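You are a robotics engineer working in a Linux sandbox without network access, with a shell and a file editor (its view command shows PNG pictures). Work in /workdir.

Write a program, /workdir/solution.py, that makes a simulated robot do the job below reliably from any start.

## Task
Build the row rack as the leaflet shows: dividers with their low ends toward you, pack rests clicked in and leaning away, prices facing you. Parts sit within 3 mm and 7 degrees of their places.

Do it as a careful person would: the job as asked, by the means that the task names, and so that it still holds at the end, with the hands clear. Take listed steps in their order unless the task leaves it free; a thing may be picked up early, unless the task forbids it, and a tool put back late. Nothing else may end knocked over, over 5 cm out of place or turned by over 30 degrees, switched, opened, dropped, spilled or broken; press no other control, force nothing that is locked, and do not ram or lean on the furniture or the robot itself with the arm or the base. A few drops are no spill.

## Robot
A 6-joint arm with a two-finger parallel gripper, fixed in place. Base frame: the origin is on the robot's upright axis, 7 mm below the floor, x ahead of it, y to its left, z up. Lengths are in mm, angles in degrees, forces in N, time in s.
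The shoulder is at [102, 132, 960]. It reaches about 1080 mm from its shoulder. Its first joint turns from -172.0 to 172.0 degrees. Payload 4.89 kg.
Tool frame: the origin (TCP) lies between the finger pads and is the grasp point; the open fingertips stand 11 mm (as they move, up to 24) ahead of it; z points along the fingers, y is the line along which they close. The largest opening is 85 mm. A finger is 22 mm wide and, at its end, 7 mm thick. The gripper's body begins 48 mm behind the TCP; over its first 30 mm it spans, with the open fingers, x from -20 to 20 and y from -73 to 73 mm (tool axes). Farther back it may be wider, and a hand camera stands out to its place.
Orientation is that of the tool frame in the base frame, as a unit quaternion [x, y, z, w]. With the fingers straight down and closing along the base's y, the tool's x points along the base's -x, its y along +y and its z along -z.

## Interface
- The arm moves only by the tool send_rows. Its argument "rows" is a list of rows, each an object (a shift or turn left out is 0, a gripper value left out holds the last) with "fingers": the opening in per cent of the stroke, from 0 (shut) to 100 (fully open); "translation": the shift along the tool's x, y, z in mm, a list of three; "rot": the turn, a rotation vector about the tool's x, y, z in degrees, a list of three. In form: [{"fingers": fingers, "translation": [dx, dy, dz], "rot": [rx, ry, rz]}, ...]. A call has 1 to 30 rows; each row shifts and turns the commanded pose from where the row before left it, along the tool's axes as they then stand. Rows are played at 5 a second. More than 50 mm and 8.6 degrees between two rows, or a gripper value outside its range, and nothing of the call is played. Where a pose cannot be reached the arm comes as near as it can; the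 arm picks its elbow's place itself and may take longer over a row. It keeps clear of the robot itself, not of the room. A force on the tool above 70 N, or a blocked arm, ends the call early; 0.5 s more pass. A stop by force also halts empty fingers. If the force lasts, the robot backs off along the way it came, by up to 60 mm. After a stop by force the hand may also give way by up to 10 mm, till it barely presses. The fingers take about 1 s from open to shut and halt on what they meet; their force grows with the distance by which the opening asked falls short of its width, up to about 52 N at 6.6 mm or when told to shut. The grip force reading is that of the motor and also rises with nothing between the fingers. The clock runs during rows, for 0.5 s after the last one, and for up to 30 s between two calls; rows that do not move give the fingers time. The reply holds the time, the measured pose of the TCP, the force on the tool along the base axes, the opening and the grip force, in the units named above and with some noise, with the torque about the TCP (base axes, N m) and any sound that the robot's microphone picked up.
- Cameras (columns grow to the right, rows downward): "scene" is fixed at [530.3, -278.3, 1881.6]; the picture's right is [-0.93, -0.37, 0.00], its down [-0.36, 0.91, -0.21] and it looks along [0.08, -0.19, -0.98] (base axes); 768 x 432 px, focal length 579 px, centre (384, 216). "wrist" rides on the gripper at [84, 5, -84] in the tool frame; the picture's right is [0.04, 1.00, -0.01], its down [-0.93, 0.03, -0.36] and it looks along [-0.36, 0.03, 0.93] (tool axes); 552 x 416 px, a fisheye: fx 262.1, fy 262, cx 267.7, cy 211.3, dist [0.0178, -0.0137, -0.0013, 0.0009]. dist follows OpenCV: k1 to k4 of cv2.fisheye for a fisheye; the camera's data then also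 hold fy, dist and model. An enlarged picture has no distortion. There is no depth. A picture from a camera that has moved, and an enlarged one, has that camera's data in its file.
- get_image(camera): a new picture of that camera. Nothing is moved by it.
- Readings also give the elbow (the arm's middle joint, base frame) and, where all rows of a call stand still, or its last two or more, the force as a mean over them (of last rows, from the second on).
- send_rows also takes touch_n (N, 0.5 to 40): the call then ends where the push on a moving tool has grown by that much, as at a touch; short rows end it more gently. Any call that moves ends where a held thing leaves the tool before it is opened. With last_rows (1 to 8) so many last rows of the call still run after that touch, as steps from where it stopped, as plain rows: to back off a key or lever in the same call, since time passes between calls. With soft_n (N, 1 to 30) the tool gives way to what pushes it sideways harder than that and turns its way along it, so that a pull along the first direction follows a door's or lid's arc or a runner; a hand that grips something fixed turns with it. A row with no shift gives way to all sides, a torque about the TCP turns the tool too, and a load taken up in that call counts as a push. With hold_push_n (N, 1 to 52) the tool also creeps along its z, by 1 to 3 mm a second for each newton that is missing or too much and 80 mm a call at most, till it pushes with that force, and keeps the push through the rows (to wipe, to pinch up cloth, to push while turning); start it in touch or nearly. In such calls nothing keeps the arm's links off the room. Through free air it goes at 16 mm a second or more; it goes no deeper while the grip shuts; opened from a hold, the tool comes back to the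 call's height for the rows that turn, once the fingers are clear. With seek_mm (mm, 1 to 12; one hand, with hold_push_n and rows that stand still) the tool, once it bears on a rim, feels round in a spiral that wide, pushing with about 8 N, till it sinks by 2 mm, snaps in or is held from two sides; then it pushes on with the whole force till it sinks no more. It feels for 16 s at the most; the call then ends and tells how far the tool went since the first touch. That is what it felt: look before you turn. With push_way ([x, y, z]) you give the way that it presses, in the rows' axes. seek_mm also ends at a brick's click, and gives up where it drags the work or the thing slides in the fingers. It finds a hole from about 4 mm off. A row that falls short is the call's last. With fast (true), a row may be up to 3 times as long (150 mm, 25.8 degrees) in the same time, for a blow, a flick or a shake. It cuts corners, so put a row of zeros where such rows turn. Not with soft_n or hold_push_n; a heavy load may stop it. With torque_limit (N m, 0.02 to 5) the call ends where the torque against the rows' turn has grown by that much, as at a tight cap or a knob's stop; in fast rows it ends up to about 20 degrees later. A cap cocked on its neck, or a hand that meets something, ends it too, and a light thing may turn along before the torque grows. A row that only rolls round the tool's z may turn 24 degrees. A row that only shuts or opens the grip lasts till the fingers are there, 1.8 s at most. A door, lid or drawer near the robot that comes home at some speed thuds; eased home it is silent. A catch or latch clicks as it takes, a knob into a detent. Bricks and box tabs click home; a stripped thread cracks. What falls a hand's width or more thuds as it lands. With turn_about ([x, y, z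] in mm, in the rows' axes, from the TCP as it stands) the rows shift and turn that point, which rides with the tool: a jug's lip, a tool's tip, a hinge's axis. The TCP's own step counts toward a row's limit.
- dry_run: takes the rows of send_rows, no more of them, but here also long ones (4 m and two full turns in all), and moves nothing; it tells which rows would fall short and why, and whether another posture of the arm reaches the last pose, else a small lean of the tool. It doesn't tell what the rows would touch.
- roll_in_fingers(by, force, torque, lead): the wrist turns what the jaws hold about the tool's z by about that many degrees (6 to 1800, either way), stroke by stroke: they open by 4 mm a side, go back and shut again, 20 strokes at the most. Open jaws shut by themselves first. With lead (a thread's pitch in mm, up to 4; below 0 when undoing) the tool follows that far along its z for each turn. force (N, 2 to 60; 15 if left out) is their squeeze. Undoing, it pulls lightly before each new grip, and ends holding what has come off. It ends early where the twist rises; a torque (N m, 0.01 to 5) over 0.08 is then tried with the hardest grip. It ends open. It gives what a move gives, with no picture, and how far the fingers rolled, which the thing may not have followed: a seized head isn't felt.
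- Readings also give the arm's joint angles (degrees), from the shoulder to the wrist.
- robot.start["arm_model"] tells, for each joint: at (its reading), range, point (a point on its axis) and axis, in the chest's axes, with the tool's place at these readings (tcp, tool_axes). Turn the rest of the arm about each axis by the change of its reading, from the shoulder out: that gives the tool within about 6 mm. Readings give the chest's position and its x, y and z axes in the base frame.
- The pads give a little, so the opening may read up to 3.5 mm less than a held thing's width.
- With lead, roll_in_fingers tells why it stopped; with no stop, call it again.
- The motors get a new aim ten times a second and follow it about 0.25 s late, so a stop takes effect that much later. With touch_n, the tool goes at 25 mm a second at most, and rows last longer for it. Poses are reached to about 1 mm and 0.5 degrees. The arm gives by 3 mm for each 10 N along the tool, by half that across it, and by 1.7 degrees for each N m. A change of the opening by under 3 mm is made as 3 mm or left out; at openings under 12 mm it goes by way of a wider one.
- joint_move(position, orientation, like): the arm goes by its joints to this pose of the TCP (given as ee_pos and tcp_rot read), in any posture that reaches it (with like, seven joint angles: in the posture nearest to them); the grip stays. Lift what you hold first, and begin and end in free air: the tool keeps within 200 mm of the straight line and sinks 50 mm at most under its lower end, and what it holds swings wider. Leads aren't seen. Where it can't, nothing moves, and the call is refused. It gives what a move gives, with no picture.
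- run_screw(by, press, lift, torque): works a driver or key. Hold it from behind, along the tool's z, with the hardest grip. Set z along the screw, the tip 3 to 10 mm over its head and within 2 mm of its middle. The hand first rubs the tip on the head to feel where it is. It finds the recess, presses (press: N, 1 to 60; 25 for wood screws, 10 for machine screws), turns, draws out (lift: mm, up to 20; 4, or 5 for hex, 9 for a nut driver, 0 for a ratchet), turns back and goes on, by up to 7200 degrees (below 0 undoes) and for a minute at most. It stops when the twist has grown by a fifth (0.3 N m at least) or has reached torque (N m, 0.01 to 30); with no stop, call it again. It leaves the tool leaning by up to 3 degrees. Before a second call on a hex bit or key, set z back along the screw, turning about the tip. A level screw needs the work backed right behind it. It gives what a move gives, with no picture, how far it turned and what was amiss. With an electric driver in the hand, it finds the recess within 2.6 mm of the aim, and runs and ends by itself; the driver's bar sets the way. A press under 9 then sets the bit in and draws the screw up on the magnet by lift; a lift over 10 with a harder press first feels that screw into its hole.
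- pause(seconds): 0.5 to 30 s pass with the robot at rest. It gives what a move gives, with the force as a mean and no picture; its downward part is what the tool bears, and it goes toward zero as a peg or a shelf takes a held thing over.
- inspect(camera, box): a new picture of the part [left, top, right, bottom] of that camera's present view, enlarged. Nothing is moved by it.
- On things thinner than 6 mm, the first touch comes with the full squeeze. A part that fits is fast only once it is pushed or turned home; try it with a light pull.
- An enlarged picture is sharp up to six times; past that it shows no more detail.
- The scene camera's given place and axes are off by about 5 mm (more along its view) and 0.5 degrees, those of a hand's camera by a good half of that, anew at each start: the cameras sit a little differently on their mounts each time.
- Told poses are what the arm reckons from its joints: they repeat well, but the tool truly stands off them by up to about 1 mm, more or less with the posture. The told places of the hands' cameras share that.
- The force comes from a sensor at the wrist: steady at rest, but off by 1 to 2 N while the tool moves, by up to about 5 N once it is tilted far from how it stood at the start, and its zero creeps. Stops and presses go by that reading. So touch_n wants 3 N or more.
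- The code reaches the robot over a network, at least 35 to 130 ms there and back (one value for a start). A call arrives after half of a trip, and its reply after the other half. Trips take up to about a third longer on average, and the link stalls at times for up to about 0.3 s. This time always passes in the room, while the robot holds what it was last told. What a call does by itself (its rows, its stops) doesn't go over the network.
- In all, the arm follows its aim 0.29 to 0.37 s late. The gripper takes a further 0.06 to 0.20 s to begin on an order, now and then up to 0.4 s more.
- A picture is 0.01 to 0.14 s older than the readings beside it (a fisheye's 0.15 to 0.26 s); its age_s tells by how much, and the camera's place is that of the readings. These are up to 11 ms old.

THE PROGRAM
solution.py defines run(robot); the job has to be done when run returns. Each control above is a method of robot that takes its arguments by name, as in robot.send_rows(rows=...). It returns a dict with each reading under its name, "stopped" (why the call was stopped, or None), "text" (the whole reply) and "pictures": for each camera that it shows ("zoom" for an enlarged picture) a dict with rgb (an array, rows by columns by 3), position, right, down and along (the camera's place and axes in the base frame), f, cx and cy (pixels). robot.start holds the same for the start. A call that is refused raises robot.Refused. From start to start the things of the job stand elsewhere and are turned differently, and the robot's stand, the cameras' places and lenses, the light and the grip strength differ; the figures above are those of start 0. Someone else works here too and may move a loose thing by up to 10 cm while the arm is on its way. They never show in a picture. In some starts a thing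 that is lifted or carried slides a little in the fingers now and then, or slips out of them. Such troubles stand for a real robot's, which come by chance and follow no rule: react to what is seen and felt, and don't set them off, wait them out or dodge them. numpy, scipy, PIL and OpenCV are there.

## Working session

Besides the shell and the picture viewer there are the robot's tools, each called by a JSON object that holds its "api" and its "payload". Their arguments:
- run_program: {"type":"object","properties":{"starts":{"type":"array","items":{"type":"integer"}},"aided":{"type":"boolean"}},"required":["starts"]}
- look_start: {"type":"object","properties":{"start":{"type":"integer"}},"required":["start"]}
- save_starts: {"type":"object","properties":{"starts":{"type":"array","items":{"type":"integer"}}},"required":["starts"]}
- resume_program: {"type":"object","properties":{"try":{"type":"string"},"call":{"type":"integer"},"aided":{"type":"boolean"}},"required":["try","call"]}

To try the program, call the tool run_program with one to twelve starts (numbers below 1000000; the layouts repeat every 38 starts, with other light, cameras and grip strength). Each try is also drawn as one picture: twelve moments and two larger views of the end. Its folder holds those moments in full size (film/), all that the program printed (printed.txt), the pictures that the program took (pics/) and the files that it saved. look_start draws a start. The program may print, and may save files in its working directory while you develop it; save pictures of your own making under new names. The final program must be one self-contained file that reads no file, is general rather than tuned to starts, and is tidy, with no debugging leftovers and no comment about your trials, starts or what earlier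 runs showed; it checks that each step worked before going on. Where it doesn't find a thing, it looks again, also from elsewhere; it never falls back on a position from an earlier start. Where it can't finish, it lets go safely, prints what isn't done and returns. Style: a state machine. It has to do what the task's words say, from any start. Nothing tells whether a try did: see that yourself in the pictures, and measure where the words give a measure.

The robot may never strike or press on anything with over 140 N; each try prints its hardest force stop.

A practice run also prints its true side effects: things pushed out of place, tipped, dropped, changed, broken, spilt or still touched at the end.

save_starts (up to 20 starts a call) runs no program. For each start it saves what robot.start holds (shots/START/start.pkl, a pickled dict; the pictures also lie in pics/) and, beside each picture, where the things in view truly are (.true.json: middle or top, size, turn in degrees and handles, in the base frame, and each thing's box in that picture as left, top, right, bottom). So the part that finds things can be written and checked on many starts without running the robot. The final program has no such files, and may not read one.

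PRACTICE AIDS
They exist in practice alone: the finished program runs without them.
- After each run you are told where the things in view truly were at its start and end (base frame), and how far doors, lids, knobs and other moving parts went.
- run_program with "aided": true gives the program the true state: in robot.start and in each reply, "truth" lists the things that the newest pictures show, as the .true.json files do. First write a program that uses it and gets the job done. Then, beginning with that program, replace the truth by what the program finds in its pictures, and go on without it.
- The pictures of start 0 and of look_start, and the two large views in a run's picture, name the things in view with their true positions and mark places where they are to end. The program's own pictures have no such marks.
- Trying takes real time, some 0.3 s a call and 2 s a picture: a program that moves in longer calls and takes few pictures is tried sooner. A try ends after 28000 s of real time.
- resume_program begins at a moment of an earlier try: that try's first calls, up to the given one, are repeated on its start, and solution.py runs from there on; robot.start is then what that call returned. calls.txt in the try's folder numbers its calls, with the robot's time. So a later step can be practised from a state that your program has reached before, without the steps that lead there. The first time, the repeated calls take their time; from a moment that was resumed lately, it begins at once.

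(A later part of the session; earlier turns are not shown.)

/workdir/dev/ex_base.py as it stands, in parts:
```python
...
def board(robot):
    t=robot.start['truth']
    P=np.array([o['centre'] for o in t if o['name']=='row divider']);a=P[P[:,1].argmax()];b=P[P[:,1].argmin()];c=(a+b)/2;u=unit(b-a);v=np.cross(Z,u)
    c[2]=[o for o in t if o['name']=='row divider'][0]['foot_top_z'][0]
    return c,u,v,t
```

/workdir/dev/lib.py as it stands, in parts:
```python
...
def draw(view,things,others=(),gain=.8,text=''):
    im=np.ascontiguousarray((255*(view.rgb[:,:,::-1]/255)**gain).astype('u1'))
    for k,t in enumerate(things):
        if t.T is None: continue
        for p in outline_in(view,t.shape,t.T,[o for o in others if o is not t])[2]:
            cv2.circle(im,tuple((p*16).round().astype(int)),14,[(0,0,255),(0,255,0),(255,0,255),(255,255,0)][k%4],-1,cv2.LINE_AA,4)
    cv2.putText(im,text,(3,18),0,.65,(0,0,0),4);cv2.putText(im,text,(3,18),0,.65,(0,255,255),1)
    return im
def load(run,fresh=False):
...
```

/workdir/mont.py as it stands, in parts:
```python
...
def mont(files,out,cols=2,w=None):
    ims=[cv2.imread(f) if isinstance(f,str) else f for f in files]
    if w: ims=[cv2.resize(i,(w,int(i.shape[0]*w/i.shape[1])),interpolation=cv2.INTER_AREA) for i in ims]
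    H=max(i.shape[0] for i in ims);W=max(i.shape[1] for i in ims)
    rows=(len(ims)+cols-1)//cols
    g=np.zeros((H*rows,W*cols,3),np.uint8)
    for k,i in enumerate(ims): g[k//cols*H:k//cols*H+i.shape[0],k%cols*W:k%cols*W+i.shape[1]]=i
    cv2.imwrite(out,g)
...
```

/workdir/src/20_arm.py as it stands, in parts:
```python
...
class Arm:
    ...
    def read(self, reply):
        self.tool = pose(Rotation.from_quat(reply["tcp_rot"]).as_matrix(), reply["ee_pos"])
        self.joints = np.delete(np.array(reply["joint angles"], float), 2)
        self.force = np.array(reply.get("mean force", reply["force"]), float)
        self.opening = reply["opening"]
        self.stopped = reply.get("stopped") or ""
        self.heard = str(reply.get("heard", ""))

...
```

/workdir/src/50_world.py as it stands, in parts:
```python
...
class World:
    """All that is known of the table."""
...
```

```bash
cd /workdir && cat src/30_vision.py src/40_kit.py
```

```text
# --------------------------------------------------------------------------- pictures

BINS = 8          # edge directions that the coarse search tells apart
BORDER = 120      # cells of padding round an evidence map
UNSEEN = 0.3      # evidence granted to an edge that no picture shows


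def camera_pose(picture):
    axes = np.column_stack([picture["right"], picture["down"], picture["along"]])
    return pose(Rotation.from_matrix(axes).as_matrix(), picture["position"])


def sample(image, uv):
    """The image's values at a table of sub-pixel places."""
    uv = uv.astype(np.float32)
    return cv2.remap(image, uv[..., 0], uv[..., 1], cv2.INTER_LINEAR, borderMode=cv2.BORDER_REPLICATE)


class View:
    """A picture without distortion, its camera, and what of the robot stands in its way."""

    def __init__(self, picture, mount, arm):
        self.rgb = np.asarray(picture["rgb"], np.float32)
        self.tone = np.sqrt(self.rgb + 4)
        self.size = np.array(self.rgb.shape[1::-1])
        self.f, self.centre = picture["f"], np.array([picture["cx"], picture["cy"]]) - 0.5
        self.told, self.mount = camera_pose(picture), mount
        self.hand = Thing(arm.hand(arm.opening).shape, arm.tool)
        self.spheres = arm.kinematics.spheres(arm.joints[None])[0]

    @property
    def camera(self):
        return self.told @ twist(self.mount)

    @property
    def eye(self):
        return self.camera[:3, 3]

    def project(self, points, camera=None):
        seen = apply(inverse(self.camera if camera is None else camera), points)
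        return self.f * seen[..., :2] / np.maximum(seen[..., 2:], 1) + self.centre

    def rays(self, uv):
        return np.insert((uv - self.centre) / self.f, 2, 1, axis=-1) @ self.camera[:3, :3].T

    def magnification(self, point):
        """Pixels to a millimetre at a point."""
        return self.f / max(apply(inverse(self.camera), point)[2], 0.5 * np.linalg.norm(point - self.eye))

    def shows(self, points, others=()):
        """Which points lie in the picture with neither the robot nor other things before them."""
        uv, eye = self.project(points), self.eye
        shown = np.all((uv > 3) & (uv < self.size - 4), axis=-1)
        points = points[shown]
        clear = ~self.hand.hides(eye, points, grow=1.0)
        along = unit(points - eye) @ (self.spheres - eye).T
        beside = dot(self.spheres - eye, self.spheres - eye) - along ** 2
        clear &= ~np.any((along > 0) & (beside < LINK_RADIUS ** 2), axis=-1)
        for thing in others:
            clear &= ~thing.hides(eye, points)
        shown[shown] = clear
        return shown

    def colours(self, points):
        return sample(self.rgb, self.project(points)[None])[0]

    def evidence(self, likeness, cell):
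        """Coarse maps (0 to 255) of the edges in each direction, and last of a likeness, in cells of some pixels."""
        def shrink(image):
            image = cv2.GaussianBlur(image, (0, 0), max(0.45 * cell, 0.6))
            size = tuple(np.ceil(self.size / cell).astype(int).tolist())
            return cv2.warpAffine(image, np.eye(2, 3) / cell, size, borderMode=cv2.BORDER_REPLICATE)

        tone = shrink(self.tone)
        gx, gy = (cv2.Sobel(tone, cv2.CV_32F, *order) / 4 for order in ((1, 0), (0, 1)))
        xx, xy, yy = dot(gx, gx), dot(gx, gy), dot(gy, gy)
        strength = np.sqrt(np.hypot(xx - yy, 2 * xy))
        strength = np.maximum(strength - 0.75 * cv2.GaussianBlur(strength, (0, 0), 1.5), 0)
        strength = strength / (strength + 0.45)
        direction = np.arctan2(2 * xy, xx - yy) / 2
        maps = [strength * np.cos(direction - np.pi * b / BINS) ** 8 for b in range(BINS)]
        maps = [np.maximum(m, 0.7 * cv2.dilate(m, None)) for m in maps] + [likeness(shrink(self.rgb))]
        maps = np.pad(maps, ((0, 0), (BORDER, BORDER), (BORDER, BORDER)), constant_values=UNSEEN)
        return (255 * maps).astype(np.uint8)

    def edges_near(self, uv, normals, reach, darkening):
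        """Offsets (pixels) and strengths of the best edges along the normals; some have to darken that way."""
        step = max(1.0, reach / 12)
        tone = cv2.GaussianBlur(self.tone, (0, 0), 0.8 * step)
        offsets = np.arange(-int(reach / step) - 2, int(reach / step) + 3) * step
        line = uv[:, None] + normals[:, None] * offsets[:, None]
        profile = sum(sample(tone, line + aside * normals[:, None, ::-1] * (1, -1)) for aside in (-2.5, 0, 2.5)) / 3
        slope = profile[:, 2:] - profile[:, :-2]
        strength = np.linalg.norm(slope, axis=2)
        left, mid, right = strength[:, :-2], strength[:, 1:-1], strength[:, 2:]
        peak = (mid >= left) & (mid >= right) & ~(darkening[:, None] & (slope[:, 1:-1].sum(axis=2) > 0))
        best = (peak * np.sqrt(mid) * np.exp(-(offsets[2:-2] / reach) ** 2)).argmax(axis=1)
        left, mid, right, peak = (a[np.arange(len(best)), best] for a in (left, mid, right, peak))
        between = np.clip(0.5 * (left - right) / np.minimum(left - 2 * mid + right, -1e-6), -1, 1)
        return offsets[2:-2][best] + step * between, mid * peak


class Eyes:
    """Takes enlarged pictures of places, and keeps how each camera is found to sit on its mount."""

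    def __init__(self, robot, arm):
        self.robot, self.arm = robot, arm
        self.lenses = robot.start["pictures"]
        self.mounts = {"wrist": np.zeros(6), "scene": np.zeros(6)}

    @property
    def scene_camera(self):
        return camera_pose(self.lenses["scene"]) @ twist(self.mounts["scene"])

    def pixels(self, camera, points):
        """Where points fall in a camera's whole picture, and that picture's size."""
        lens = self.lenses[camera]
        seen = apply(inverse(self.scene_camera if camera == "scene" else self.arm.tool @ self.arm.camera), points)
        angle = np.minimum(np.arctan2(np.linalg.norm(seen[..., :2], axis=-1), seen[..., 2]), 0.9)
        radius = np.tan(angle) if camera == "scene" else angle
        uv = lens["f"] * unit(seen[..., :2]) * radius[..., None] + (lens["cx"], lens["cy"])
        return uv, np.array(np.shape(lens["rgb"])[1::-1])

    def whole_scene(self):
        return View(self.robot.get_image(camera="scene")["pictures"]["scene"], self.mounts["scene"], self.arm)

    def zoom(self, camera, points, margin=10.0):
        """An enlarged picture that holds the points with some millimetres around them."""
        around = np.reshape(points, (-1, 1, 3)) + margin * np.vstack([np.eye(3), -np.eye(3)])
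        uv, size = self.pixels(camera, around.reshape(-1, 3))
        low, high = np.clip(uv.min(axis=0), 0, size), np.clip(uv.max(axis=0), 0, size)
        widest = size if camera == "scene" else np.full(2, 0.9 * size.min())
        half = widest / 2 * np.clip(((high - low) / widest).max(), 0.17, 1)
        centre = np.clip((low + high) / 2, half, size - half)
        box = np.round([*(centre - half), *(centre + half)]).astype(int).tolist()
        return View(self.robot.inspect(camera=camera, box=box)["pictures"]["zoom"], self.mounts[camera], self.arm)


# --------------------------------------------------------------------------- matching shapes to pictures

def outline_in(view, shape, T, others, camera=None):
    """The edge points of a shape that a view shows: their numbers, weights, pixels and outward normals."""
    weights = shape.salience(apply(inverse(T), view.eye))
    points = apply(T, shape.points)
    chosen = np.flatnonzero(weights)
    chosen = chosen[view.shows(points[chosen], others)]
    uv, along, out = (view.project(points[chosen] + d[chosen] @ T[:3, :3].T, camera)
                      for d in (0 * points, shape.tangents, (shape.side_a + shape.side_b) * (1, 1, 0)))
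    normals = unit(along - uv)[:, ::-1] * (1, -1)
    return chosen, weights[chosen], uv, normals * np.where(dot(normals, out - uv) < 0, -1, 1)[:, None]


def fit(views, shape, model, sigma, reaches, others=(), white=False):
    """Fits unknowns x with the spreads sigma to the edges seen; model(x) gives the shape's and the cameras' poses.

    Edges are looked for within each of the reaches (mm) in turn. A white shape's top outshines what borders it.
    """
    sigma = np.asarray(sigma, float)
    x = np.zeros(len(sigma))
    for reach in reaches:
        T, cameras = model(x)
        matches = []
        for i, view in enumerate(views):
            chosen, weights, uv, normals = outline_in(view, shape, T, others, cameras[i])
            if len(chosen):
                zoom = view.magnification(apply(T, shape.points[chosen].mean(axis=0)))
                offsets, strength = view.edges_near(uv, normals, max(2.5, reach * zoom), shape.on_top[chosen] & white)
                weights = np.where(shape.on_top[chosen], 1.0, 0.2) if white else weights
                matches.append((i, shape.points[chosen], uv + normals * offsets[:, None], normals / max(zoom, 2.0),
                                weights * ramp(strength, 0.1, 0.5)))
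        if not matches:
            break

        def misses(values):
            placed, seen_from = model(values)
            return np.concatenate([dot(views[j].project(apply(placed, points), seen_from[j]) - found, across)
                                   for j, points, found, across, _ in matches])

        trust = np.concatenate([match[-1] for match in matches])
        miss = misses(x)
        slopes = np.column_stack([(misses(x + 1e-3 * axis) - miss) / 1e-3 for axis in np.eye(len(x))])
        for _ in range(4):
            weighted = slopes.T * (2 * trust / (1 + (miss / (0.7 * reach)) ** 2) ** 2)
            step = np.linalg.solve(weighted @ slopes + np.diag(sigma ** -2), weighted @ miss + x / sigma ** 2)
            x, miss = x - step, miss - slopes @ step
    return x


def refine(views, shape, T, sigma, reaches, others=(), white=False):
    """The pose near T that fits the pictures; sigma is the freedom along and about the shape's own axes."""
    cameras = [view.camera for view in views]

    def model(x):
        return T @ shift(*shape.middle) @ twist(x) @ shift(*-shape.middle), cameras

    return model(fit(views, shape, model, sigma, reaches, others, white))[0]


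def support(views, shape, T, others=(), white=False):
    """The share of a shape's visible edges that the pictures bear out."""
    found, expected = 0.0, 5.0
    for view in views:
        chosen, weights, uv, normals = outline_in(view, shape, T, others)
        if len(chosen):
            slack = max(1.0, 0.5 * view.magnification(apply(T, shape.points[chosen].mean(axis=0))))
            offsets, strength = view.edges_near(uv, normals, 3 * slack, shape.on_top[chosen] & white)
            found += weights @ (ramp(np.abs(offsets), 1.6 * slack, 0.8 * slack) * ramp(strength, 0.15, 0.45))
            expected += weights.sum()
    return found / expected


def search(views, shape, likeness, poses, offsets, cell, others=(), keep=6, count=72):
    """Tries each pose at each offset against coarse edge and colour maps; gives the best that differ."""
    poses = np.asarray(poses)
    middles = apply(poses, shape.middle)
    middle = middles.mean(axis=0)
    inner = shape.points[np.linspace(0, len(shape.points) - 1, count // 3).astype(int)]
    inner = apply(poses, 0.6 * inner + 0.4 * shape.points.mean(axis=0))
    tangents = shape.tangents @ np.swapaxes(poses[:, :3, :3], 1, 2)
    points, rows = apply(poses, shape.points), np.arange(len(poses))[:, None]
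    counted = np.full((len(poses), len(offsets)), count / 3, np.float32)
    total = 255 * UNSEEN * counted
    for view in views:
        uv = view.project(middle + offsets)
        inside = np.flatnonzero(np.all((uv > 0) & (uv < view.size), axis=1))
        if not len(inside):
            continue
        focus = middle + offsets[inside].mean(axis=0)
        pixels = max(cell * view.magnification(focus), 0.8)
        maps = view.evidence(likeness, pixels)
        stride = np.array([1, maps.shape[2]])
        tiles = np.round((middle + offsets[inside] - focus) / min(0.18 * np.linalg.norm(focus - view.eye), 100 * cell))
        for tile in np.unique(tiles, axis=0):
            members = inside[np.all(tiles == tile, axis=1)]
            here = offsets[members].mean(axis=0)
            salience = shape.salience(apply(inverse(poses), view.eye - here)[:, None]).cumsum(axis=1)
            chosen = np.array([np.searchsorted(row, (np.arange(count) + 0.5) / count * row[-1]) for row in salience])
            probes = np.concatenate([points[rows, chosen], inner], axis=1) + here
            at = view.project(probes)
            along = view.project(probes[:, :count] + tangents[rows, chosen]) - at[:, :count]
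            layer = np.full(at.shape[:2], BINS)
            layer[:, :count] = np.round(np.arctan2(along[..., 0], -along[..., 1]) * BINS / np.pi) % BINS
            cells = layer * maps[0].size + np.round(at / pixels + BORDER).astype(int) @ stride
            moves = view.project(middles[:, None] + offsets[members]) - view.project(middles[:, None] + here)
            moves = np.round(moves / pixels).astype(int) @ stride
            for i, shown in enumerate(view.shows(probes, others)):
                total[i, members] += maps.take(cells[i, shown, None] + moves[i], mode="clip").sum(0, np.uint16)
                counted[i, members] += shown.sum()
    scores, best = total / counted / 255, []
    while len(best) < keep and scores.max() > 0:
        i, j = np.unravel_index(scores.argmax(), scores.shape)
        best.append((float(scores[i, j]), shift(*offsets[j]) @ poses[i]))
        turned = np.abs(poses[:, :3, :3] - poses[i, :3, :3]).max(axis=(1, 2))
        scores[np.ix_(turned < 0.3, np.linalg.norm(offsets - offsets[j], axis=1) < 4 * cell)] = 0
    return best


# --------------------------------------------------------------------------- the kit
# Sizes at scale 1. The base's and the board's frames lie at the middle of the base's top as the kit is laid out:
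# x to the right, y away from the builder. A part's frame lies at the middle of its foot, with z up when it is fitted.

PITCH = 101.15
SLOT_DEPTH = 9.8
MAT_TOP, TABLE_TOP, HOLDER_TOP, HOLDER_FLOOR = -16.2, -24.7, -4.0, -13.8
DIVIDER_SLOTS = [((i - 1.5) * PITCH, 3.25) for i in range(4)]
FENCE_SLOTS = [((i - 1) * PITCH, -51.75) for i in range(3)]
SOCKETS = [((i - 1) * PITCH, 18.5) for i in range(3)]
REST_HOLDERS = [(233.2, -154.5), (233.2, 58.4), (-233.2, 58.4)]
DIVIDER_HOLDERS = [(side * (233.5 + step), -62.3) for side in (-1, 1) for step in (-23.7, 23.7)]
FENCE_HOLDERS = [((i - 1) * 118.3, -143.3) for i in range(3)]
LEAFLET_FOOT, LEAFLET_SLOPE, LEAFLET_SIZE = 135.0, 54.0, (410.0, 320.0)


def base_shape(scale):
    holes = [(DIVIDER_SLOTS, 4.4, 95.7), (FENCE_SLOTS, 88.6, 4.4), (SOCKETS, 19.4, 13.5)]
    return Shape([block(0, 0, 324.4, 126.2, (MAT_TOP, 0))],
                 [rim(*at, length, width, 0) for places, length, width in holes for at in places], 3.0, scale)


def board_shape(scale):
    high = (MAT_TOP, HOLDER_TOP)
    solids = [block(0, -34.1, 591.5, 294, (TABLE_TOP, MAT_TOP)), block(*FENCE_HOLDERS[1], 344, 21.1, high)]
    solids += [block(side * 233.5, -62.3, 76.3, 114.7, high) for side in (-1, 1)]
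    solids += [block(*at, 43, 34, high) for at in REST_HOLDERS]
    return Shape(solids, [rim(*at, 19.6, 13.8, HOLDER_TOP) for at in REST_HOLDERS], 4.0, scale)


def brightness(rgb):
    return ramp(rgb.min(axis=-1), 60, 170)


def anything(rgb):
    return np.full(rgb.shape[:-1], UNSEEN)
```

```bash
cd /workdir && cat src/50_world.py src/60_survey.py dev/lib.py dev/hook.py dev/collect.py dev/rep.py
```

```text
# --------------------------------------------------------------------------- what stands where

MARGINS = (0.0, 1.5, 3.0, 6.0, 9.0, 15.0)   # sideways clearances that are told apart
BODY_LEVEL = 3                              # the hand's body always keeps at least this one of them
BACK_WALL = 320.0                           # nothing goes farther back than the leaflet's top
HEADROOM, HEADROOM_FROM = 570.0, -60.0      # the arm stays this low over the back of the table


class Terrain:
    """The heights of all that stands on the table, mapped in the board's frame."""
    CELL, LOW, HIGH = 1.5, np.array([-720.0, -600.0]), np.array([840.0, 420.0])

    def __init__(self, board, table, things):
        self.into = inverse(board)
        heights = np.full(self.cells(self.HIGH) + 1, table, np.float32)
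        heights[:, self.cells(np.array([0, BACK_WALL]))[1]:] = 2000
        for thing in things:
            for solid in thing.shape.solids:
                self.add(heights, apply(self.into @ thing.T, solid))
        self.levels = [cv2.dilate(heights, cv2.getStructuringElement(cv2.MORPH_ELLIPSE, (size, size)))
                       for size in (2 * int(margin / self.CELL) + 1 for margin in MARGINS)]
        reach = np.hypot(*np.mgrid[-5:6, -5:6]) * 8 * self.CELL
        self.for_links = ndimage.grey_dilation(self.levels[-1][::8, ::8], footprint=reach < LINK_RADIUS,
                                               structure=np.sqrt(np.maximum(LINK_RADIUS ** 2 - reach ** 2, 0)))

    def cells(self, points):
        return ((np.clip(points[..., :2], self.LOW, self.HIGH) - self.LOW) / self.CELL + 0.5).astype(int)

    def add(self, heights, corners):
        cells = self.cells(corners)
        low, high = cells.min(axis=0), cells.max(axis=0) + 1
        covered = np.zeros(high - low, np.uint8)
        cv2.fillConvexPoly(covered, cv2.convexHull((cells - low)[:, ::-1].astype(np.int32)), 1)
        inside = np.argwhere(covered) + low
        planes = ConvexHull(corners).equations
        planes = planes[planes[:, 2] > 0.15]
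        top = (-((inside * self.CELL + self.LOW) @ planes[:, :2].T + planes[:, 3]) / planes[:, 2]).min(axis=1)
        heights[tuple(inside.T)] = np.maximum(heights[tuple(inside.T)], top)

    def above(self, points, level=0):
        """How high points are over the heights within one of the margins."""
        points = apply(self.into, points)
        cells = self.cells(points)
        return points[..., 2] - self.levels[level][cells[..., 0], cells[..., 1]]

    def clears_links(self, spheres):
        spheres = apply(self.into, spheres)
        cells = self.cells(spheres) // 8
        low_enough = (spheres[..., 2] + LINK_RADIUS < HEADROOM) | (spheres[..., 1] + LINK_RADIUS < HEADROOM_FROM)
        return np.all(low_enough & (spheres[..., 2] > self.for_links[cells[..., 0], cells[..., 1]] + 5), axis=-1)

    def room(self, poses, hand):
        """The widest margin that the hand keeps at each pose; negative where it would hit something."""
        room, alive = np.full(len(poses), -1.0), np.arange(len(poses))
        for level, margin in enumerate(MARGINS):
            alive = alive[self.above(apply(poses[alive], hand.finger_points), level).min(axis=1) > 0]
            if level == 0 or level > BODY_LEVEL:
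                alive = alive[self.above(apply(poses[alive], hand.body_points), max(level, BODY_LEVEL)).min(axis=1) > 2]
            room[alive] = margin
        return room


class World:
    """All that is known of the table."""

    def __init__(self, base, scale):
        self.scale = scale
        self.base = Thing(base_shape(scale), base)
        self.board = Thing(board_shape(scale), shift(*base[:3, 3]) @ turn(Z * heading(base[:3, 0])))
        self.leaflet = Thing(Shape([block(0, 0, 800, 1, (0, LEAFLET_SIZE[1]))], scale=scale, spacing=20),
                             self.on_board(0, LEAFLET_FOOT, TABLE_TOP) @ turn(X * (LEAFLET_SLOPE - 90)))
        self.parts, self.clutter = [], []

    def on_board(self, x, y, z):
        return self.board.T @ shift(*self.scale * np.array([x, y, z]))

    def on_base(self, x, y, z):
        return self.base.T @ shift(*self.scale * np.array([x, y, z]))

    def things(self, but=None):
        return [t for t in (self.board, self.base, self.leaflet, *self.parts) if t is not but and t.T is not None]

    def terrain(self, but=None):
        return Terrain(self.board.T, TABLE_TOP * self.scale, self.things(but) + self.clutter)


# --------------------------------------------------------------------------- getting about

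LIFTS = (0, 25, 50, 80, 120, 170)


class Mover:
    """Takes the hand, and what it holds, clear of everything to a pose or to a place to look from."""

    def __init__(self, arm, eyes):
        self.arm, self.eyes, self.kinematics = arm, eyes, arm.kinematics
        self.world = None
        self.load = None   # the held part, with its pose in the tool frame

    def swing(self, start, end):
        """Poses, a row apart, by which the joints turn evenly from one pose to another; None if out of reach."""
        q, spare = self.kinematics.solve(np.array([start, end]))
        if spare.min() < -1:
            return None
        poses = self.kinematics.forward(np.linspace(*q, 13))
        longest = np.max([np.divide(gap(a, b), (ROW_MM, ROW_DEG)) for a, b in zip(poses, poses[1:])])
        return self.kinematics.forward(np.linspace(*q, int(12 * longest) + 2))

    def airy(self, poses, hand, terrain, height=10.0):
        """At which poses the arm, the hand and its load are well clear of everything."""
        points = [hand.finger_points, hand.body_points]
        if self.load:
            points.append(apply(self.load.T, self.load.shape.points))
        q, spare = self.kinematics.solve(poses)
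        clear = terrain.above(apply(poses, np.vstack(points)), len(MARGINS) - 1).min(axis=1) > height
        return clear & (spare > -1) & terrain.clears_links(self.kinematics.spheres(q))

    def route(self, start, goal, hand, terrain):
        for first, last in sorted(itertools.product(LIFTS, LIFTS), key=sum):
            up, over = shift(z=first) @ start, shift(z=last) @ goal
            if self.airy(np.array([up, over]), hand, terrain).all():
                path = self.swing(up, over)
                between = [blend(a, b, 0.5) for a, b in zip(path, path[1:])]
                if self.airy(np.array([*path, *between]), hand, terrain).all():
                    rise = self.arm.steps(start, up, 25) + [up] if first else []
                    sink = [over] + self.arm.steps(over, goal, 25) if last else []
                    return [*rise, *path[1:], *sink]
        return None

    def travel(self, goals, opening=None):
        """Goes to the first of the goals to which there is a way."""
        hand = self.arm.hand(*sorted((self.arm.opening, opening or self.arm.opening)))
        terrain = self.world.terrain()
        for goal in goals:
            path = self.route(self.arm.aim, goal, hand, terrain)
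            if path:
                self.arm.follow(path, opening, settle=3)
                self.arm.settle_aim()
                return
        raise Trouble("there is no clear way for the arm")

    def park(self):
        """Draws the arm back to where it leaves the scene camera the freest view of the table."""
        camera, origin = self.eyes.scene_camera, self.kinematics.origin
        if self.world:
            height, watched = self.world.board.T[2, 3] + 190, apply(self.world.board.T, disc(1, 0.25) * (450, 300, 0))
        else:
            height = self.arm.aim[2, 3]
            watched = camera[:3, 3] + camera[:3, 2] * (height - 300 - camera[2, 3]) / camera[2, 2] + disc(300, 75)
        ahead = heading(watched.mean(axis=0) - origin)
        poses = np.array([shift(*origin[:2], height) @ turn(Z * (ahead + aside)) @ frame(-X, -Z, X * radius)
                          for aside in range(-30, 61, 10) for radius in (340, 400)])
        q, spare = self.kinematics.solve(poses)
        links = self.kinematics.spheres(q)[:, :, None] - camera[:3, 3]
        freedom = np.minimum(angle_between(links, watched - camera[:3, 3]), 10).mean(axis=(1, 2))
        order = np.argsort(1e-4 * np.abs(q - self.arm.joints).max(axis=1) - freedom * (spare > 0))
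        if self.world:
            self.travel(poses[order[:8]])
        else:
            self.arm.follow(list(self.swing(self.arm.aim, poses[order[0]])[1:]))

    def look_at(self, target, distance, earlier=(), like=None, facing=None, but=None):
        """Brings the wrist camera before a point: from a new side, near the tool pose like, or off an edge-on face."""
        board, camera = self.world.board.T, self.arm.camera
        poses = []
        for yaw, lean, aside in itertools.product(range(0, 360, 15), (0, 18, 36), (-0.4, 0, 0.4)):
            T = board @ turn(Z * yaw) @ frame(X, -Z) @ turn(-Y * lean)
            poses.append(shift(*target - apply(T @ camera, distance * unit((aside, -0.25, 1)))) @ T)
        poses = np.array(poses)
        poses = poses[self.airy(poses, self.arm.hand(STROKE), self.world.terrain(), 15.0)]
        q, spare = self.kinematics.solve(poses)
        eyes = (poses @ camera)[:, :3, 3]
        wish = self.kinematics.solve((self.arm.aim if like is None else like)[None])[0]
        cost = np.abs(q - wish).max(axis=1) + 0.2 * np.abs(q - wish).sum(axis=1) + 60 * ramp(spare, 8, 0)
        for view in earlier:
            cost += 400 * ramp(angle_between(eyes - target, view.eye - target), 40, 0)
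        if facing is not None:
            cost += 600 * ramp(np.abs(unit(eyes - target) @ facing), 0.33, 0)
        probes = target + grid((-15, 15), (-15, 15), (0, 10))
        for thing in self.world.things(but):
            if thing in self.world.parts and np.linalg.norm(thing.middle - target) < 150:
                cost += [150 * thing.hides(eye, probes).mean() for eye in eyes]
        self.travel(poses[np.argsort(cost)[:6]], STROKE)


# --------------------------------------------------------------------------- the base, the board and the cameras

LEVEL = (6, 6, 0.3, 0.05, 0.05, 2)                 # freedom of a thing that lies flat at a known height
WRIST_PLAY, SCENE_PLAY = (3, 3, 3, 0.4, 0.4, 0.4), (5, 5, 10, 0.5, 0.5, 0.5)


def onto_level(view, uv, height):
    rays = view.rays(uv)
    return view.eye + rays * ((height - view.eye[2]) / rays[..., 2:])


def spot_base(view, builder):
    """The pose of the base, a white oblong with slots, in a scene picture, as if its scale were 1; or None."""
    shape = base_shape(1.0)
    length, width = np.ptp(shape.corners, axis=0)[:2]
    grey = cv2.morphologyEx(view.rgb.min(axis=2), cv2.MORPH_CLOSE, np.ones((5, 5)))
    grey = cv2.morphologyEx(grey, cv2.MORPH_OPEN, cv2.getStructuringElement(cv2.MORPH_ELLIPSE, (15, 15)))
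    guesses = []
    for level in range(70, 250, 15):
        for contour in cv2.findContours(np.uint8(grey > level), cv2.RETR_LIST, cv2.CHAIN_APPROX_SIMPLE)[0]:
            if not 2000 < cv2.contourArea(contour) < 40000:
                continue
            flat = np.float32((onto_level(view, contour[:, 0], view.eye[2] - 1000) - view.eye)[:, :2])
            centre, sides, angle = cv2.minAreaRect(flat)
            oblong = abs(min(sides) / max(sides) * length / width - 1) < 0.15
            if oblong and cv2.contourArea(flat) > 0.85 * sides[0] * sides[1]:
                T = shift(*view.eye + np.array([*centre, -1000]) * length / max(sides))
                T = T @ turn(Z * (angle if sides[0] > sides[1] else angle + 90))
                guesses.append(T if T[:3, 1] @ (T[:3, 3] - builder) > 0 else T @ turn(Z * 180))
    fits = [refine([view], shape, T, (30, 30, 30, 0.1, 0.1, 3), (6, 4, 3, 2), white=True) for T in guesses]
    scores = [support([view], shape, T, white=True) for T in fits]
    return fits[np.argmax(scores)] if fits and max(scores) > 0.45 else None


def calibrate(eyes, views, base, scale):
    """Fits the base's pose and scale together with the way both cameras sit."""
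    shape = base_shape(scale)
    wrist, scene = eyes.mounts["wrist"], eyes.mounts["scene"]

    def model(x):
        cameras = [view.told @ twist(view.mount + (x[7:13] if view.mount is wrist else x[13:])) for view in views]
        return base @ twist(x) @ np.diag([*[1 + x[6] / 100] * 3, 1]), cameras

    sigma = (5, 5, 5, 0.5, 0.5, 2, 3, *WRIST_PLAY, *SCENE_PLAY)
    x = fit(views, shape, model, sigma, (8, 6, 4, 3, 2, 1.5, 1, 0.7), white=True)
    wrist += x[7:13]
    scene += x[13:]
    return base @ twist(x), scale * (1 + x[6] / 100)


def survey(mover, eyes):
    """Finds the base and the board, and calibrates the cameras on the base."""
    scene = eyes.whole_scene()
    base = spot_base(scene, mover.kinematics.origin)
    if base is None:
        raise Trouble("the base is not to be seen")
    shape = base_shape(1.0)
    views = [eyes.zoom("scene", apply(base, shape.corners))]
    base = refine(views, shape, base, (30, 30, 30, 0.1, 0.1, 3), (4, 2, 1), white=True)
    mover.world, scale = World(base, 1.0), None
    for yaw, lean, distance in ((0, 18, 320), (80, 0, 280), (-10, 36, 260), (-90, 18, 280)):
        like = base @ turn(Z * yaw) @ frame(-Y, -Z) @ turn(-Y * lean) @ shift(z=85 - distance)
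        mover.look_at(base[:3, 3], distance, like=like)
        views.append(eyes.zoom("wrist", apply(base, shape.corners), 15 if scale else 45))
        if not scale:
            # A larger base farther off looks the same to the scene camera: the wrist camera tells them apart.
            sized = [shift(*scene.eye) @ np.diag([k, k, k, 1]) @ shift(*-scene.eye) @ base
                     for k in np.arange(0.9, 1.1, 0.005)]
            base = search(views[-1:], shape, brightness, sized, disc(40, 2.5), 2.5, count=180)[0][1]
            scale = np.linalg.norm(base[:3, 0])
            base[:3, :3] /= scale
        base, scale = calibrate(eyes, views, base, scale)
        mover.world = World(base, scale)
    world = mover.world
    if min(support([view], world.base.shape, base, white=True) for view in views) < 0.45:
        raise Trouble("the pictures of the base do not agree")
    world.board.T = refine(views, world.board.shape, world.board.T, LEVEL, (8, 6, 4, 2, 1), [world.base])
    return world
import pickle,json,os,sys,glob,time
sys.path.insert(0,'/workdir')
for _f in sorted(glob.glob('/workdir/src/*.py')): exec(compile(open(_f).read(),_f,'exec'))
exec(open('/workdir/dev/layouts.py').read().split('\n',1)[1])
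from mont import mont
np.set_printoptions(suppress=True,precision=2,linewidth=170)
class FakeRobot:
    def __init__(s,st): s.start=st
def start_of(s): return pickle.load(open(f'/workdir/shots/{s}/start.pkl','rb'))
def draw(view,things,others=(),gain=.8,text=''):
    im=np.ascontiguousarray((255*(view.rgb[:,:,::-1]/255)**gain).astype('u1'))
    for k,t in enumerate(things):
        if t.T is None: continue
        for p in outline_in(view,t.shape,t.T,[o for o in others if o is not t])[2]:
            cv2.circle(im,tuple((p*16).round().astype(int)),14,[(0,0,255),(0,255,0),(255,0,255),(255,255,0)][k%4],-1,cv2.LINE_AA,4)
    cv2.putText(im,text,(3,18),0,.65,(0,0,0),4);cv2.putText(im,text,(3,18),0,.65,(0,255,255),1)
    return im
def load(run,fresh=False):
    d=glob.glob(f'/workdir/runs/{run}*')[0];s=int(d.split('start')[1]);L=pickle.load(open(d+'/log.pkl','rb'))
    st=L.get('start') or start_of(s);arm=Arm(FakeRobot(st));eyes=Eyes(arm.robot,arm)
    if not fresh and 'mounts' in L:
        for k in eyes.mounts: eyes.mounts[k][:]=L['mounts'][k]
    def view(i):
        e=L['log'][i];p=dict(e['picture']);p['rgb']=cv2.imdecode(p['rgb'],1)
        arm.tool,arm.opening,arm.joints=e['tool'],e['opening'],e['joints'];arm.aim=arm.tool
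        v=View(p,eyes.mounts['scene' if p['rgb'].shape[1]==768 else 'wrist'],arm);v.tag=e['tag'];v.index=i;return v
    L['view']=view;L['tagged']=lambda *t:[view(i) for i,e in enumerate(L['log']) if e['tag'] in t];L['eyes']=eyes;L['arm']=arm;L['s']=s
    return L


import pickle,time
np.set_printoptions(suppress=True,precision=2,linewidth=170)
LOG=[];TAG=['']
_vi=View.__init__
def _logged(self,picture,mount,arm):
    _vi(self,picture,mount,arm);self.index=len(LOG)
    p=dict(picture);p['rgb']=cv2.imencode('.png',np.asarray(picture['rgb']))[1]
    LOG.append(dict(tag=TAG[0],picture=p,tool=arm.tool,opening=arm.opening,joints=arm.joints))
View.__init__=_logged
def run(robot):
    arm=Arm(robot);eyes=Eyes(robot,arm);mover=Mover(arm,eyes);t0=time.time();out={}
    try:
        mover.park();TAG[0]='survey'
        w=survey(mover,eyes)
        print('scale %.4f'%w.scale,'base',w.base.T[:3,3],rotvec_of(w.base.T),'board',(inverse(w.base.T)@w.board.T)[:3,3],rotvec_of(inverse(w.base.T)@w.board.T),eyes.mounts,'%.0f s'%(time.time()-t0))
        out=dict(base=w.base.T,board=w.board.T,scale=w.scale,mounts=eyes.mounts)
        mover.park();TAG[0]='whole';eyes.whole_scene();TAG[0]='tile'
        for x in (-230,300):
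            for y in (-250,60): eyes.zoom('scene',apply(w.board.T,block(x,y,530,310,[-20])))
        truth=[]
        TAG[0]='over'
        for x,y in ((-280,30),(0,-40),(300,60),(300,-150)):
            mover.look_at(w.on_board(x,y,-10)[:3,3],300);eyes.zoom('wrist',apply(w.board.T,block(x,y,300,300,[-10])))
        TAG[0]='board'
        if len(BOARD):
          for x,y in ((233,-130),(233,30),(-233,20),(-170,-130)):
            p=w.on_board(x,y,-5)[:3,3]
            for yaw,lean in ((0,18),(90,36),(-90,18)):
                mover.look_at(p,230,like=shift(*p-w.base.T[:3,3])@w.base.T@turn(Z*yaw)@frame(-Y,-Z)@turn(-Y*lean)@shift(z=-140));eyes.zoom('wrist',p,80)
    finally:
        out['log']=LOG;out['start']=robot.start;pickle.dump(out,open('log.pkl','wb'))
def rep(f,a,b):
    import glob
    f=glob.glob(f'/workdir/src/{f}*')[0] if f[0].isdigit() else f
    s=open(f).read();assert s.count(a)==1,(s.count(a),a);open(f,'w').write(s.replace(a,b))
```

```bash
cd /workdir && cat dev/layouts.py mont.py dev/shapefit.py dev/fit2.py dev/leaf.py dev/tops.py; cat dev/ex6.py; ls runs | head -50; cat shots/0/pics/*scene*.true.json | head -c 3000
```

```text
exec(open('/workdir/src/10_geom.py').read())
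import json,pickle
def layout(s):
    t=json.load(open(f'/workdir/shots/{s%38}/pics/000_scene.true.json'))['things']
    D=[o for o in t if o['name']=='row divider']
    P=np.array([o['centre'] for o in D]);a=P[P[:,1].argmax()];b=P[P[:,1].argmin()];k=np.linalg.norm(b-a)/514
    c=P.mean(0) if s%38!=24 else (a+b)/2
    c[2]=(sum(D[0]['foot_top_z'])+D[0]['centre'][2])/3-20.6*k
    return shift(*c)@turn(Z*heading(b-a))@shift(0,62*k,0),k,t
import sys,cv2,numpy as np
def mont(files,out,cols=2,w=None):
    ims=[cv2.imread(f) if isinstance(f,str) else f for f in files]
    if w: ims=[cv2.resize(i,(w,int(i.shape[0]*w/i.shape[1])),interpolation=cv2.INTER_AREA) for i in ims]
    H=max(i.shape[0] for i in ims);W=max(i.shape[1] for i in ims)
    rows=(len(ims)+cols-1)//cols
    g=np.zeros((H*rows,W*cols,3),np.uint8)
    for k,i in enumerate(ims): g[k//cols*H:k//cols*H+i.shape[0],k%cols*W:k%cols*W+i.shape[1]]=i
    cv2.imwrite(out,g)
if __name__=='__main__':
    mont(sys.argv[4:],sys.argv[1],int(sys.argv[2]),int(sys.argv[3]))
import pickle,sys,os; sys.path.insert(0,"/workdir")
exec(open('/workdir/dev/geom_old.py').read())
from scipy.optimize import least_squares
class V:
    def __init__(s,p):
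        s.rgb=p['rgb'];s.f,s.cx,s.cy=p['f'],p['cx']-.5,p['cy']-.5
        R=Rotation.from_matrix(np.array([p['right'],p['down'],p['along']]).T).as_matrix()
        s.T0=pose(R,p['position']);s.wrist=s.rgb.shape[1]!=768
        s.img=np.sqrt(s.rgb.astype('f4')+4)
    def proj(s,P,corr):
        c=apply(inverse(s.T0@twist(corr)),P);return c[:,:2]/c[:,2:]*s.f+[s.cx,s.cy],c[:,2]
def match(v,uv,n,reach):
    step=max(1,reach/12)
    img=cv2.GaussianBlur(v.img,(0,0),max(.8,step*.8))
    o=np.arange(-int(reach/step)-2,int(reach/step)+3)*step
    t=n[:,::-1]*[1,-1];prof=0
    for a in (-3,0,3):
        q=(uv[:,None]+n[:,None]*o[None,:,None]+t[:,None]*a).astype('f4')
        prof=prof+cv2.remap(img,q[...,0],q[...,1],cv2.INTER_LINEAR,borderMode=cv2.BORDER_REPLICATE)/3
    g=np.linalg.norm(prof[:,2:]-prof[:,:-2],axis=2);o=o[2:-2]
    l,c,r=g[:,:-2],g[:,1:-1],g[:,2:]
    sc=((c>=l)&(c>=r))*np.sqrt(c)*np.exp(-(o/reach)**2)
    i=sc.argmax(1);k=np.arange(len(i));l,c,r=l[k,i],c[k,i],r[k,i]
    return o[i]+step*.5*(l-r)/np.minimum(l-2*c+r,-1e-6),c*(sc.max(1)>0)
def fit(views,build,x0,sig,reaches,corr_of,spacing=3,mask=None):
    """build(x)->(solids,rims,T)"""
    x=np.array(x0,float);sig=np.array(sig,float)
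    for reach in reaches:
        so,ri,T=build(x);sh=Shape(so,ri,spacing)
        V0=np.vstack(list(so)+list(ri))
        # barycentric weights of samples in the vertices
        W=np.zeros((len(sh.points),len(V0)))
        grp=np.concatenate([[g]*len(s) for g,s in enumerate(list(so)+list(ri))])
        for i,(p,t) in enumerate(zip(sh.points,sh.tangents)):
            d=V0-p;al=d@t;on=np.linalg.norm(d-al[:,None]*t,axis=1)<1e-5
            for g in np.unique(grp[on]):
                A=np.where(on&(al<0)&(grp==g))[0];B=np.where(on&(al>0)&(grp==g))[0]
                if len(A) and len(B):break
            a=A[al[A].argmax()];b=B[al[B].argmin()];w=-al[a]/(al[b]-al[a]);W[i,a]=1-w;W[i,b]=w
        obs=[]
        for j,v in enumerate(views):
            c=corr_of(x,j);eye=apply(inverse(T),(v.T0@twist(c))[:3,3]);m=sh.visible(eye)
            uv,z=v.proj(apply(T,sh.points),c);u2,_=v.proj(apply(T,sh.points+sh.tangents),c)
            m&=(uv>6).all(1)&(uv[:,0]<v.rgb.shape[1]-6)&(uv[:,1]<v.rgb.shape[0]-6)&(z>0)
            if mask: m&=mask(sh.points,apply(T,sh.points))
            if m.sum()==0: continue
            n=unit(u2-uv)[m][:,::-1]*[1,-1];uv=uv[m]
            d,g=match(v,uv,n,max(2.5,reach*v.f/z[m].mean()))
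            ok=g>.15
            obs.append((j,W[m][ok],uv[ok]+n[ok]*d[ok,None],n[ok]))
        def res(x):
            so,ri,T=build(x);Vv=apply(T,np.vstack(list(so)+list(ri)))
            return np.concatenate([((views[j].proj(w@Vv,corr_of(x,j))[0]-q)*n).sum(1) for j,w,q,n in obs])
        for it in range(4):
            r=res(x);J=np.array([(res(x+np.eye(len(x))[i]*1e-3)-r)/1e-3 for i in range(len(x))]).T
            w=1/(1+(r/max(.7,reach))**2)**2*.3
            H=J.T@(J*w[:,None])+np.diag(1/sig**2)
            x=x-np.linalg.solve(H,J.T@(w*r)+(x-x0)/sig**2)
    r=res(x);print('n',len(r),'med',np.median(abs(r)).round(2),'inl',(abs(r)<1).mean().round(2))
    return x,np.sqrt(np.diag(np.linalg.inv(H)))
def draw(v,sh,T,c,gain=1):
    im=np.ascontiguousarray((255*(v.rgb[:,:,::-1]/255)**gain).astype('u1'))
    m=sh.visible(apply(inverse(T),(v.T0@twist(c))[:3,3]));uv,z=v.proj(apply(T,sh.points[m]),c)
    for p in uv[z>0]:
        if abs(p).max()<2000: cv2.circle(im,tuple((p*16).round().astype(int)),12,(0,0,255),-1,cv2.LINE_AA,4)
    return im
exec(open('/workdir/dev/shapefit.py').read())
from mont import mont
L=pickle.load(open('runs/007_start4/log.pkl','rb'))
xc,PB,TB=pickle.load(open('dev/cal4.pkl','rb'))
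def run(vs,P,f,T0,sp,reaches,sg=2,mask=None,gain=.6):
    K=list(P);n=len(vs)
    def build(x):
        so,ri=f(dict(zip(K,x[6+6*n:])));return so,ri,T0@twist(x[:6])
    corr=lambda x,j:xc[6:12]+x[6+6*j:12+6*j]
    x,s=fit(vs,build,np.r_[np.zeros(6+6*n),list(P.values())],list(sp)+[.15,.15,.15,.02,.02,.02]*n+[sg]*len(K),reaches,corr,spacing=1.5,mask=mask)
    print(x[:6].round(2));print({k:(round(float(a),2),round(float(b),2)) for k,a,b in zip(K,x[6+6*n:],s[6+6*n:])})
    so,ri,T=build(x);sh=Shape(so,ri,1.5);print((inverse(TB)@T).round(3))
    return [draw(vs[j],sh,T,corr(x,j),gain) for j in range(n)]
def rest(p):
    w=p['w']/2
    wedge=[(s*w,y,z) for s in (-1,1) for y,z in ((p['yf'],p['fh']),(p['yb'],p['fh']),(p['ytb'],p['top']),(p['yt'],p['top']))]
    ten=np.vstack([block(0,p['ty'],p['tl'],p['tw'],(0,-p['th']+p['ch'])),block(0,p['ty'],p['tl']-2*p['cw'],p['tw']-2*p['cw'],(-p['th'],))])
    return [block(0,0,p['fl'],p['fw'],(0,p['fh'])),np.array(wedge),ten],[]
if __name__=='__main__':
    P=dict(w=33,yf=-13.5,yb=13.5,ytb=13.5,yt=5,fh=6,top=68,fl=34,fw=30.5,tl=18.5,tw=12.5,th=10,ch=2,cw=1.2,ty=0)
    T0=shift(514,-234,756)@turn(Z*-95)@turn(X*110)@shift(0,0,-29)
    ims=run([V(L[i][1]) for i in (8,9,10,11)],P,rest,T0,[2]*6,[3,2,2,1.5,1,1,.6,.5,.5])
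    def div(p):
        o=rounded([(-p['L']/2,0,.5),(p['L']/2,0,.5),(p['L']/2,p['H'],p['r1']),(p['a'],p['H'],p['r2']),(-p['L']/2,p['h'],p['r3'])])
        return [np.array([(x,s*p['t']/2,z) for s in (-1,1) for x,z in o])],[]
    P=dict(L=95,H=71,a=15,h=32,r1=8,r2=15,r3=6,t=4)
    T0=TB@shift(210,-62,-15)@turn(Z*-90)
    ims+=run([V(L[i][1]) for i in (14,12,13)],P,div,T0,[2,2,.01,.1,.1,.1],[3,3,2,2,1.5,1,1,.6,.5,.5],sg=4,mask=lambda p,w:p[:,2]>15,gain=1)[:2]
    mont(ims,'pics/m.png',3)
exec(open('/workdir/dev/layouts.py').read())
import sys,os; sys.path.insert(0,'/workdir')
from mont import mont
ims=[];names={}
S=[s for s in list(range(38))+list(range(38000,38038)) if os.path.exists(f'shots/{s}/start.pkl')]
for s in S:
    TB,k,t=layout(s);p=pickle.load(open(f'shots/{s}/start.pkl','rb'))['pictures']['scene']
    tt=json.load(open(f'shots/{s}/pics/000_scene.true.json'))['things']
    ex=[(o['name'],apply(inverse(TB),o['centre']).round().astype(int).tolist()) for o in tt if o['name'] not in('row divider','price fence','pack rest') and 'centre' in o]
    if s>=38000: print(s,ex)
    u,v=np.meshgrid(np.linspace(-230,230,250),np.linspace(340,-20,195))
    P=apply(TB,np.stack([u,135+v*.59,-24+v*.81],-1).reshape(-1,3)*k)-p['position']
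    z=P@p['along'];x=(P@p['right']/z*p['f']+p['cx']).reshape(u.shape);y=(P@p['down']/z*p['f']+p['cy']).reshape(u.shape)
    im=cv2.remap(p['rgb'][:,:,::-1].copy(),x.astype('f4'),y.astype('f4'),cv2.INTER_CUBIC);cv2.putText(im,str(s),(3,14),0,.5,(0,0,255));ims.append(im)
mont(ims[38:],'/tmp/a.png',8);mont(ims[:38],'/tmp/b.png',8)
exec(open('/workdir/dev/layouts.py').read())
import sys,os; sys.path.insert(0,'/workdir')
from mont import mont
ims=[]
S=[s for s in range(38000,38038) if os.path.exists(f'shots/{s}/start.pkl')]
for s in S:
    TB,k,t=layout(s);p=pickle.load(open(f'shots/{s}/start.pkl','rb'))['pictures']['scene']
    u,v=np.meshgrid(np.linspace(-480,620,500),np.linspace(260,-460,327))
    P=apply(TB,np.stack([u,v,0*u-15],-1).reshape(-1,3))-p['position']
    z=P@p['along'];x=(P@p['right']/z*p['f']+p['cx']).reshape(u.shape);y=(P@p['down']/z*p['f']+p['cy']).reshape(u.shape)
    im=cv2.remap(p['rgb'][:,:,::-1].copy(),x.astype('f4'),y.astype('f4'),cv2.INTER_CUBIC);cv2.putText(im,str(s-38000),(3,18),0,.7,(0,0,255),2);ims.append(im)
mont(ims[:20],'/tmp/a.png',4);mont(ims[20:],'/tmp/b.png',4)

def true_rest(a,P,name='held'):
    c=a.robot.start['pictures']['scene'];d=P-c['position'];z=d@c['along']
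    x=d@c['right']/z*c['f']+c['cx'];y=d@c['down']/z*c['f']+c['cy'];h=65/z*c['f']
    r=a.robot.inspect(camera='scene',box=[max(0,x-h*16/9),max(0,y-h),min(768,x+h*16/9),min(432,y+h)])
    LOG.append((name,r['pictures']['zoom'],a.tool,a.opening))
    T=r['truth']+a.robot.get_image(camera='wrist')['truth']
    o=min([o for o in T if o['name']=='pack rest'],key=lambda o:np.linalg.norm(o['centre']-P))
    print('  truth',apply(inverse(TB),o['centre']).round(1),o['yaw']+104,o['tilt'],o['foot_top_z'])
    return o
def run(robot):
    a=A(robot);K=a.kinematics;print([o['centre'] for o in robot.start['truth']][:3])
    TR=shift(514,-234,756)@turn(Z*-95)@turn(X*110)@shift(0.6,0,-29)
    ST=TB@shift(-100,-290,-7.6)@turn(Z*-90)@turn(X*110)
    G=G_rest(110,(0,-3,28));T=TR@G
    a.travel(up(100)@T,f=50);a.line(up(30)@T);a.line(T,step=5,touch_n=6,tag='approach');a.line(up(3)@a.aim);a.grip(0)
    a.line(up(100)@T);a.travel(up(100)@ST@G);a.line(up(20)@ST@G);a.line(up(-2)@ST@G,step=2,touch_n=4,tag='lay');a.grip(50);a.line(up(100)@ST@G)
    G=G_rest(46,(0,6.5,34));T=ST@G
    a.travel(up(60)@T@shift(0,0,-50),f=50);true_rest(a,ST[:3,3],'laid');a.line(T@shift(0,0,-30),rest=2)
    a.line(T,step=5,touch_n=6,tag='approach');a.grip(0)
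    a.line(up(120)@T,rest=2,tag='lift');a.zoom(100,20,'held')
    H=TB@shift(233.2,-154.5,-1.36)@turn(Z*180)
    a.travel(up(120)@H@turn(X*10)@G);a.zoom(100,20,'held');o=true_rest(a,a.tool[:3,3])
    G=inverse(shift(*o['centre'])@turn(Z*76)@turn(X*o['tilt'])@shift(0,0,-29))@a.tool
    a.travel(up(120)@H@G);true_rest(a,a.tool[:3,3])
    a.line(up(25)@H@G,rest=3);a.zoom(100,20,'over')
    a.line(up(-4)@H@G,step=1.5,touch_n=6,tag='into holder')
    a.rows([{'translation':[0,0,0]}]*5,'seek',hold_push_n=10,seek_mm=5,push_way=list(-a.tool[2,:3]))
    a.line(up(1.5)@a.aim,tag='ease')
    a.grip(50);a.line(up(120)@a.aim,tag='up',rest=2);a.aim=a.tool;true_rest(a,H[:3,3]+30*Z,'stand')
    for yaw in (0,70,-60,-110):
        a.travel(H@shift(0,0,50)@turn(Z*(180+yaw))@turn(X*20)@G_top(-Y,(0,-20,120)));a.zoom(60,-15,'stand')
    G=G_rest(0,(0,3,32),-1)
    a.travel(up(120)@H@G);a.zoom(70,20,'stand');a.line(up(45)@H@G,rest=2);a.zoom(70,20,'top');a.line(H@G,step=5,touch_n=6);a.grip(0);a.zoom(90,40,'held')
    a.line(up(15)@H@G,step=3,tag='out');a.line(up(120)@H@G)
    S=TB@shift(0,18.5-2.5,0)
    a.travel(up(120)@S@G);o=true_rest(a,a.tool[:3,3])
    a.line(up(28)@S@G,rest=3);a.zoom(90,40,'over')
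    a.line(up(-2)@S@G,step=1.5,touch_n=6,tag='into socket');a.rows([{'translation':[0,0,0]}]*3,'still');true_rest(a,a.tool[:3,3])
    if a.opening<5: return
    if (a.tool-S@G)[2,3]>7.5: a.rows([{'translation':[0,0,0]}]*5,'seek',hold_push_n=9,seek_mm=4);true_rest(a,a.tool[:3,3])
    for i in range(12):
        a.line(up(-1.5)@a.aim,tag='push')
        if 'click' in a.reply['text']: print(a.reply['text'])
        if a.force[2]>45:break
    a.zoom(90,40,'in');true_rest(a,a.tool[:3,3])
    for i in range(12):
        a.line(up(3)@a.aim,tag='pull')
        if a.force[2]<-3:break
    true_rest(a,a.tool[:3,3])
    a.grip(50);a.line(up(100)@a.aim,rest=2);a.zoom(60,0,'done');true_rest(a,S[:3,3]+30*Z,'done')
    for yaw in (0,80,-80):
        a.travel(S@shift(0,0,50)@turn(Z*yaw)@turn(X*25)@G_top(-Y,(0,-20,120)));a.zoom(60,-15,'done')
002_start1
004_start0
006_start4
007_start4
008_start4
009_start4
010_start4
011_start4
012_start4
013_start4
014_start4
015_start4
016_start42
019_start26
019_start42
020_start13
020_start26
020_start42
{"time_s": 0.0, "things": [{"name": "row divider", "centre": [820.0, -406.0, 793.0], "size": [94.0, 4.0, 71.0], "yaw": 123.0, "tilt": 0, "foot_top_z": [758.0, 829.0], "box": [264, 197, 275, 246]}, {"name": "row divider", "centre": [781.0, -432.0, 793.0], "size": [94.0, 4.0, 71.0], "yaw": 123.0, "tilt": 0, "foot_top_z": [758.0, 829.0], "box": [288, 192, 299, 241]}, {"name": "row divider", "centre": [435.0, -659.0, 793.0], "size": [94.0, 4.0, 71.0], "yaw": 123.0, "tilt": 0, "foot_top_z": [758.0, 829.0], "box": [493, 152, 512, 200]}, {"name": "row divider", "centre": [396.0, -685.0, 793.0], "size": [94.0, 4.0, 71.0], "yaw": 123.0, "tilt": 0, "foot_top_z": [758.0, 829.0], "box": [516, 147, 536, 195]}, {"name": "price fence", "centre": [566.0, -453.0, 777.0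], "size": [87.0, 4.0, 43.0], "yaw": 43.0, "tilt": 0, "foot_top_z": [755.0, 798.0], "box": [379, 237, 422, 258]}, {"name": "price fence", "centre": [466.0, -543.0, 780.0], "size": [87.0, 4.0, 43.0], "yaw": 33.0, "tilt": 0, "foot_top_z": [758.0, 801.0], "box": [443, 216, 489, 230]}, {"name": "price fence", "centre": [662.0, -414.0, 780.0], "size": [87.0, 4.0, 43.0], "yaw": 33.0, "tilt": 0, "foot_top_z": [758.0, 801.0], "box": [323, 240, 369, 254]}, {"name": "pack rest", "centre": [973.0, -484.0, 754.0], "size": [34.0, 30.0, 77.0], "yaw": 90.0, "tilt": 110, "foot_top_z": [726.0, 781.0], "box": [197, 147, 237, 175]}, {"name": "pack rest", "centre": [477.0, -850.0, 759.0], "size": [34.0, 30.0, 77.0], "yaw": 20.0, "tilt": 117, "foot_top_z": [727.0, 791.0], "box": [500, 72, 520, 104]}, {"name": "pack rest", "centre": [346.0, -770.0, 754.0], "size": [34.0, 30.0, 77.0], "yaw": 134.0, "tilt": 110, "foot_top_z": [726.0, 782.0], "box": [536, 132, 577, 161]}]}
```

View /workdir/start0/pics/000_scene.png

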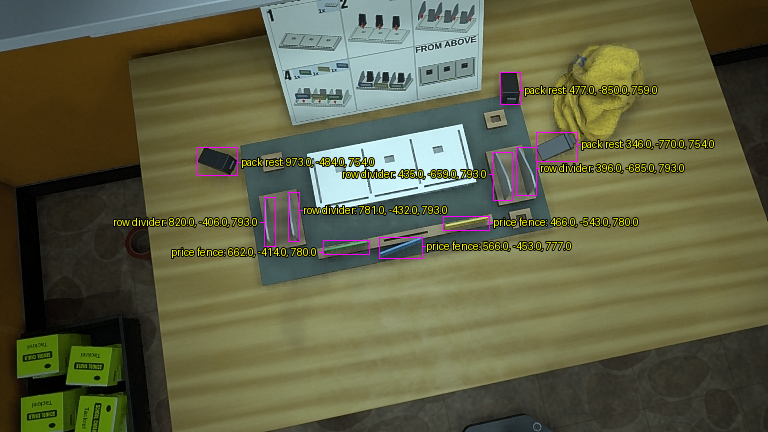

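```bash
cd /workdir && cat > dev/t_show.py <<'E'
exec(open('/workdir/dev/lib.py').read())
L=load(sys.argv[1]);w=World(L['base'],L['scale']);w.board.T=L['board']
vs=L['tagged'](*sys.argv[2].split(','))
mont([draw(v,[w.board,w.base] if len(sys.argv)>4 else [],[w.board,w.base],text=f'{v.tag} {v.index}') for v in vs],'/tmp/m.png',int(sys.argv[3]))
E
python dev/t_show.py 020_start42 board 4 1
```

```text
(no output)
```

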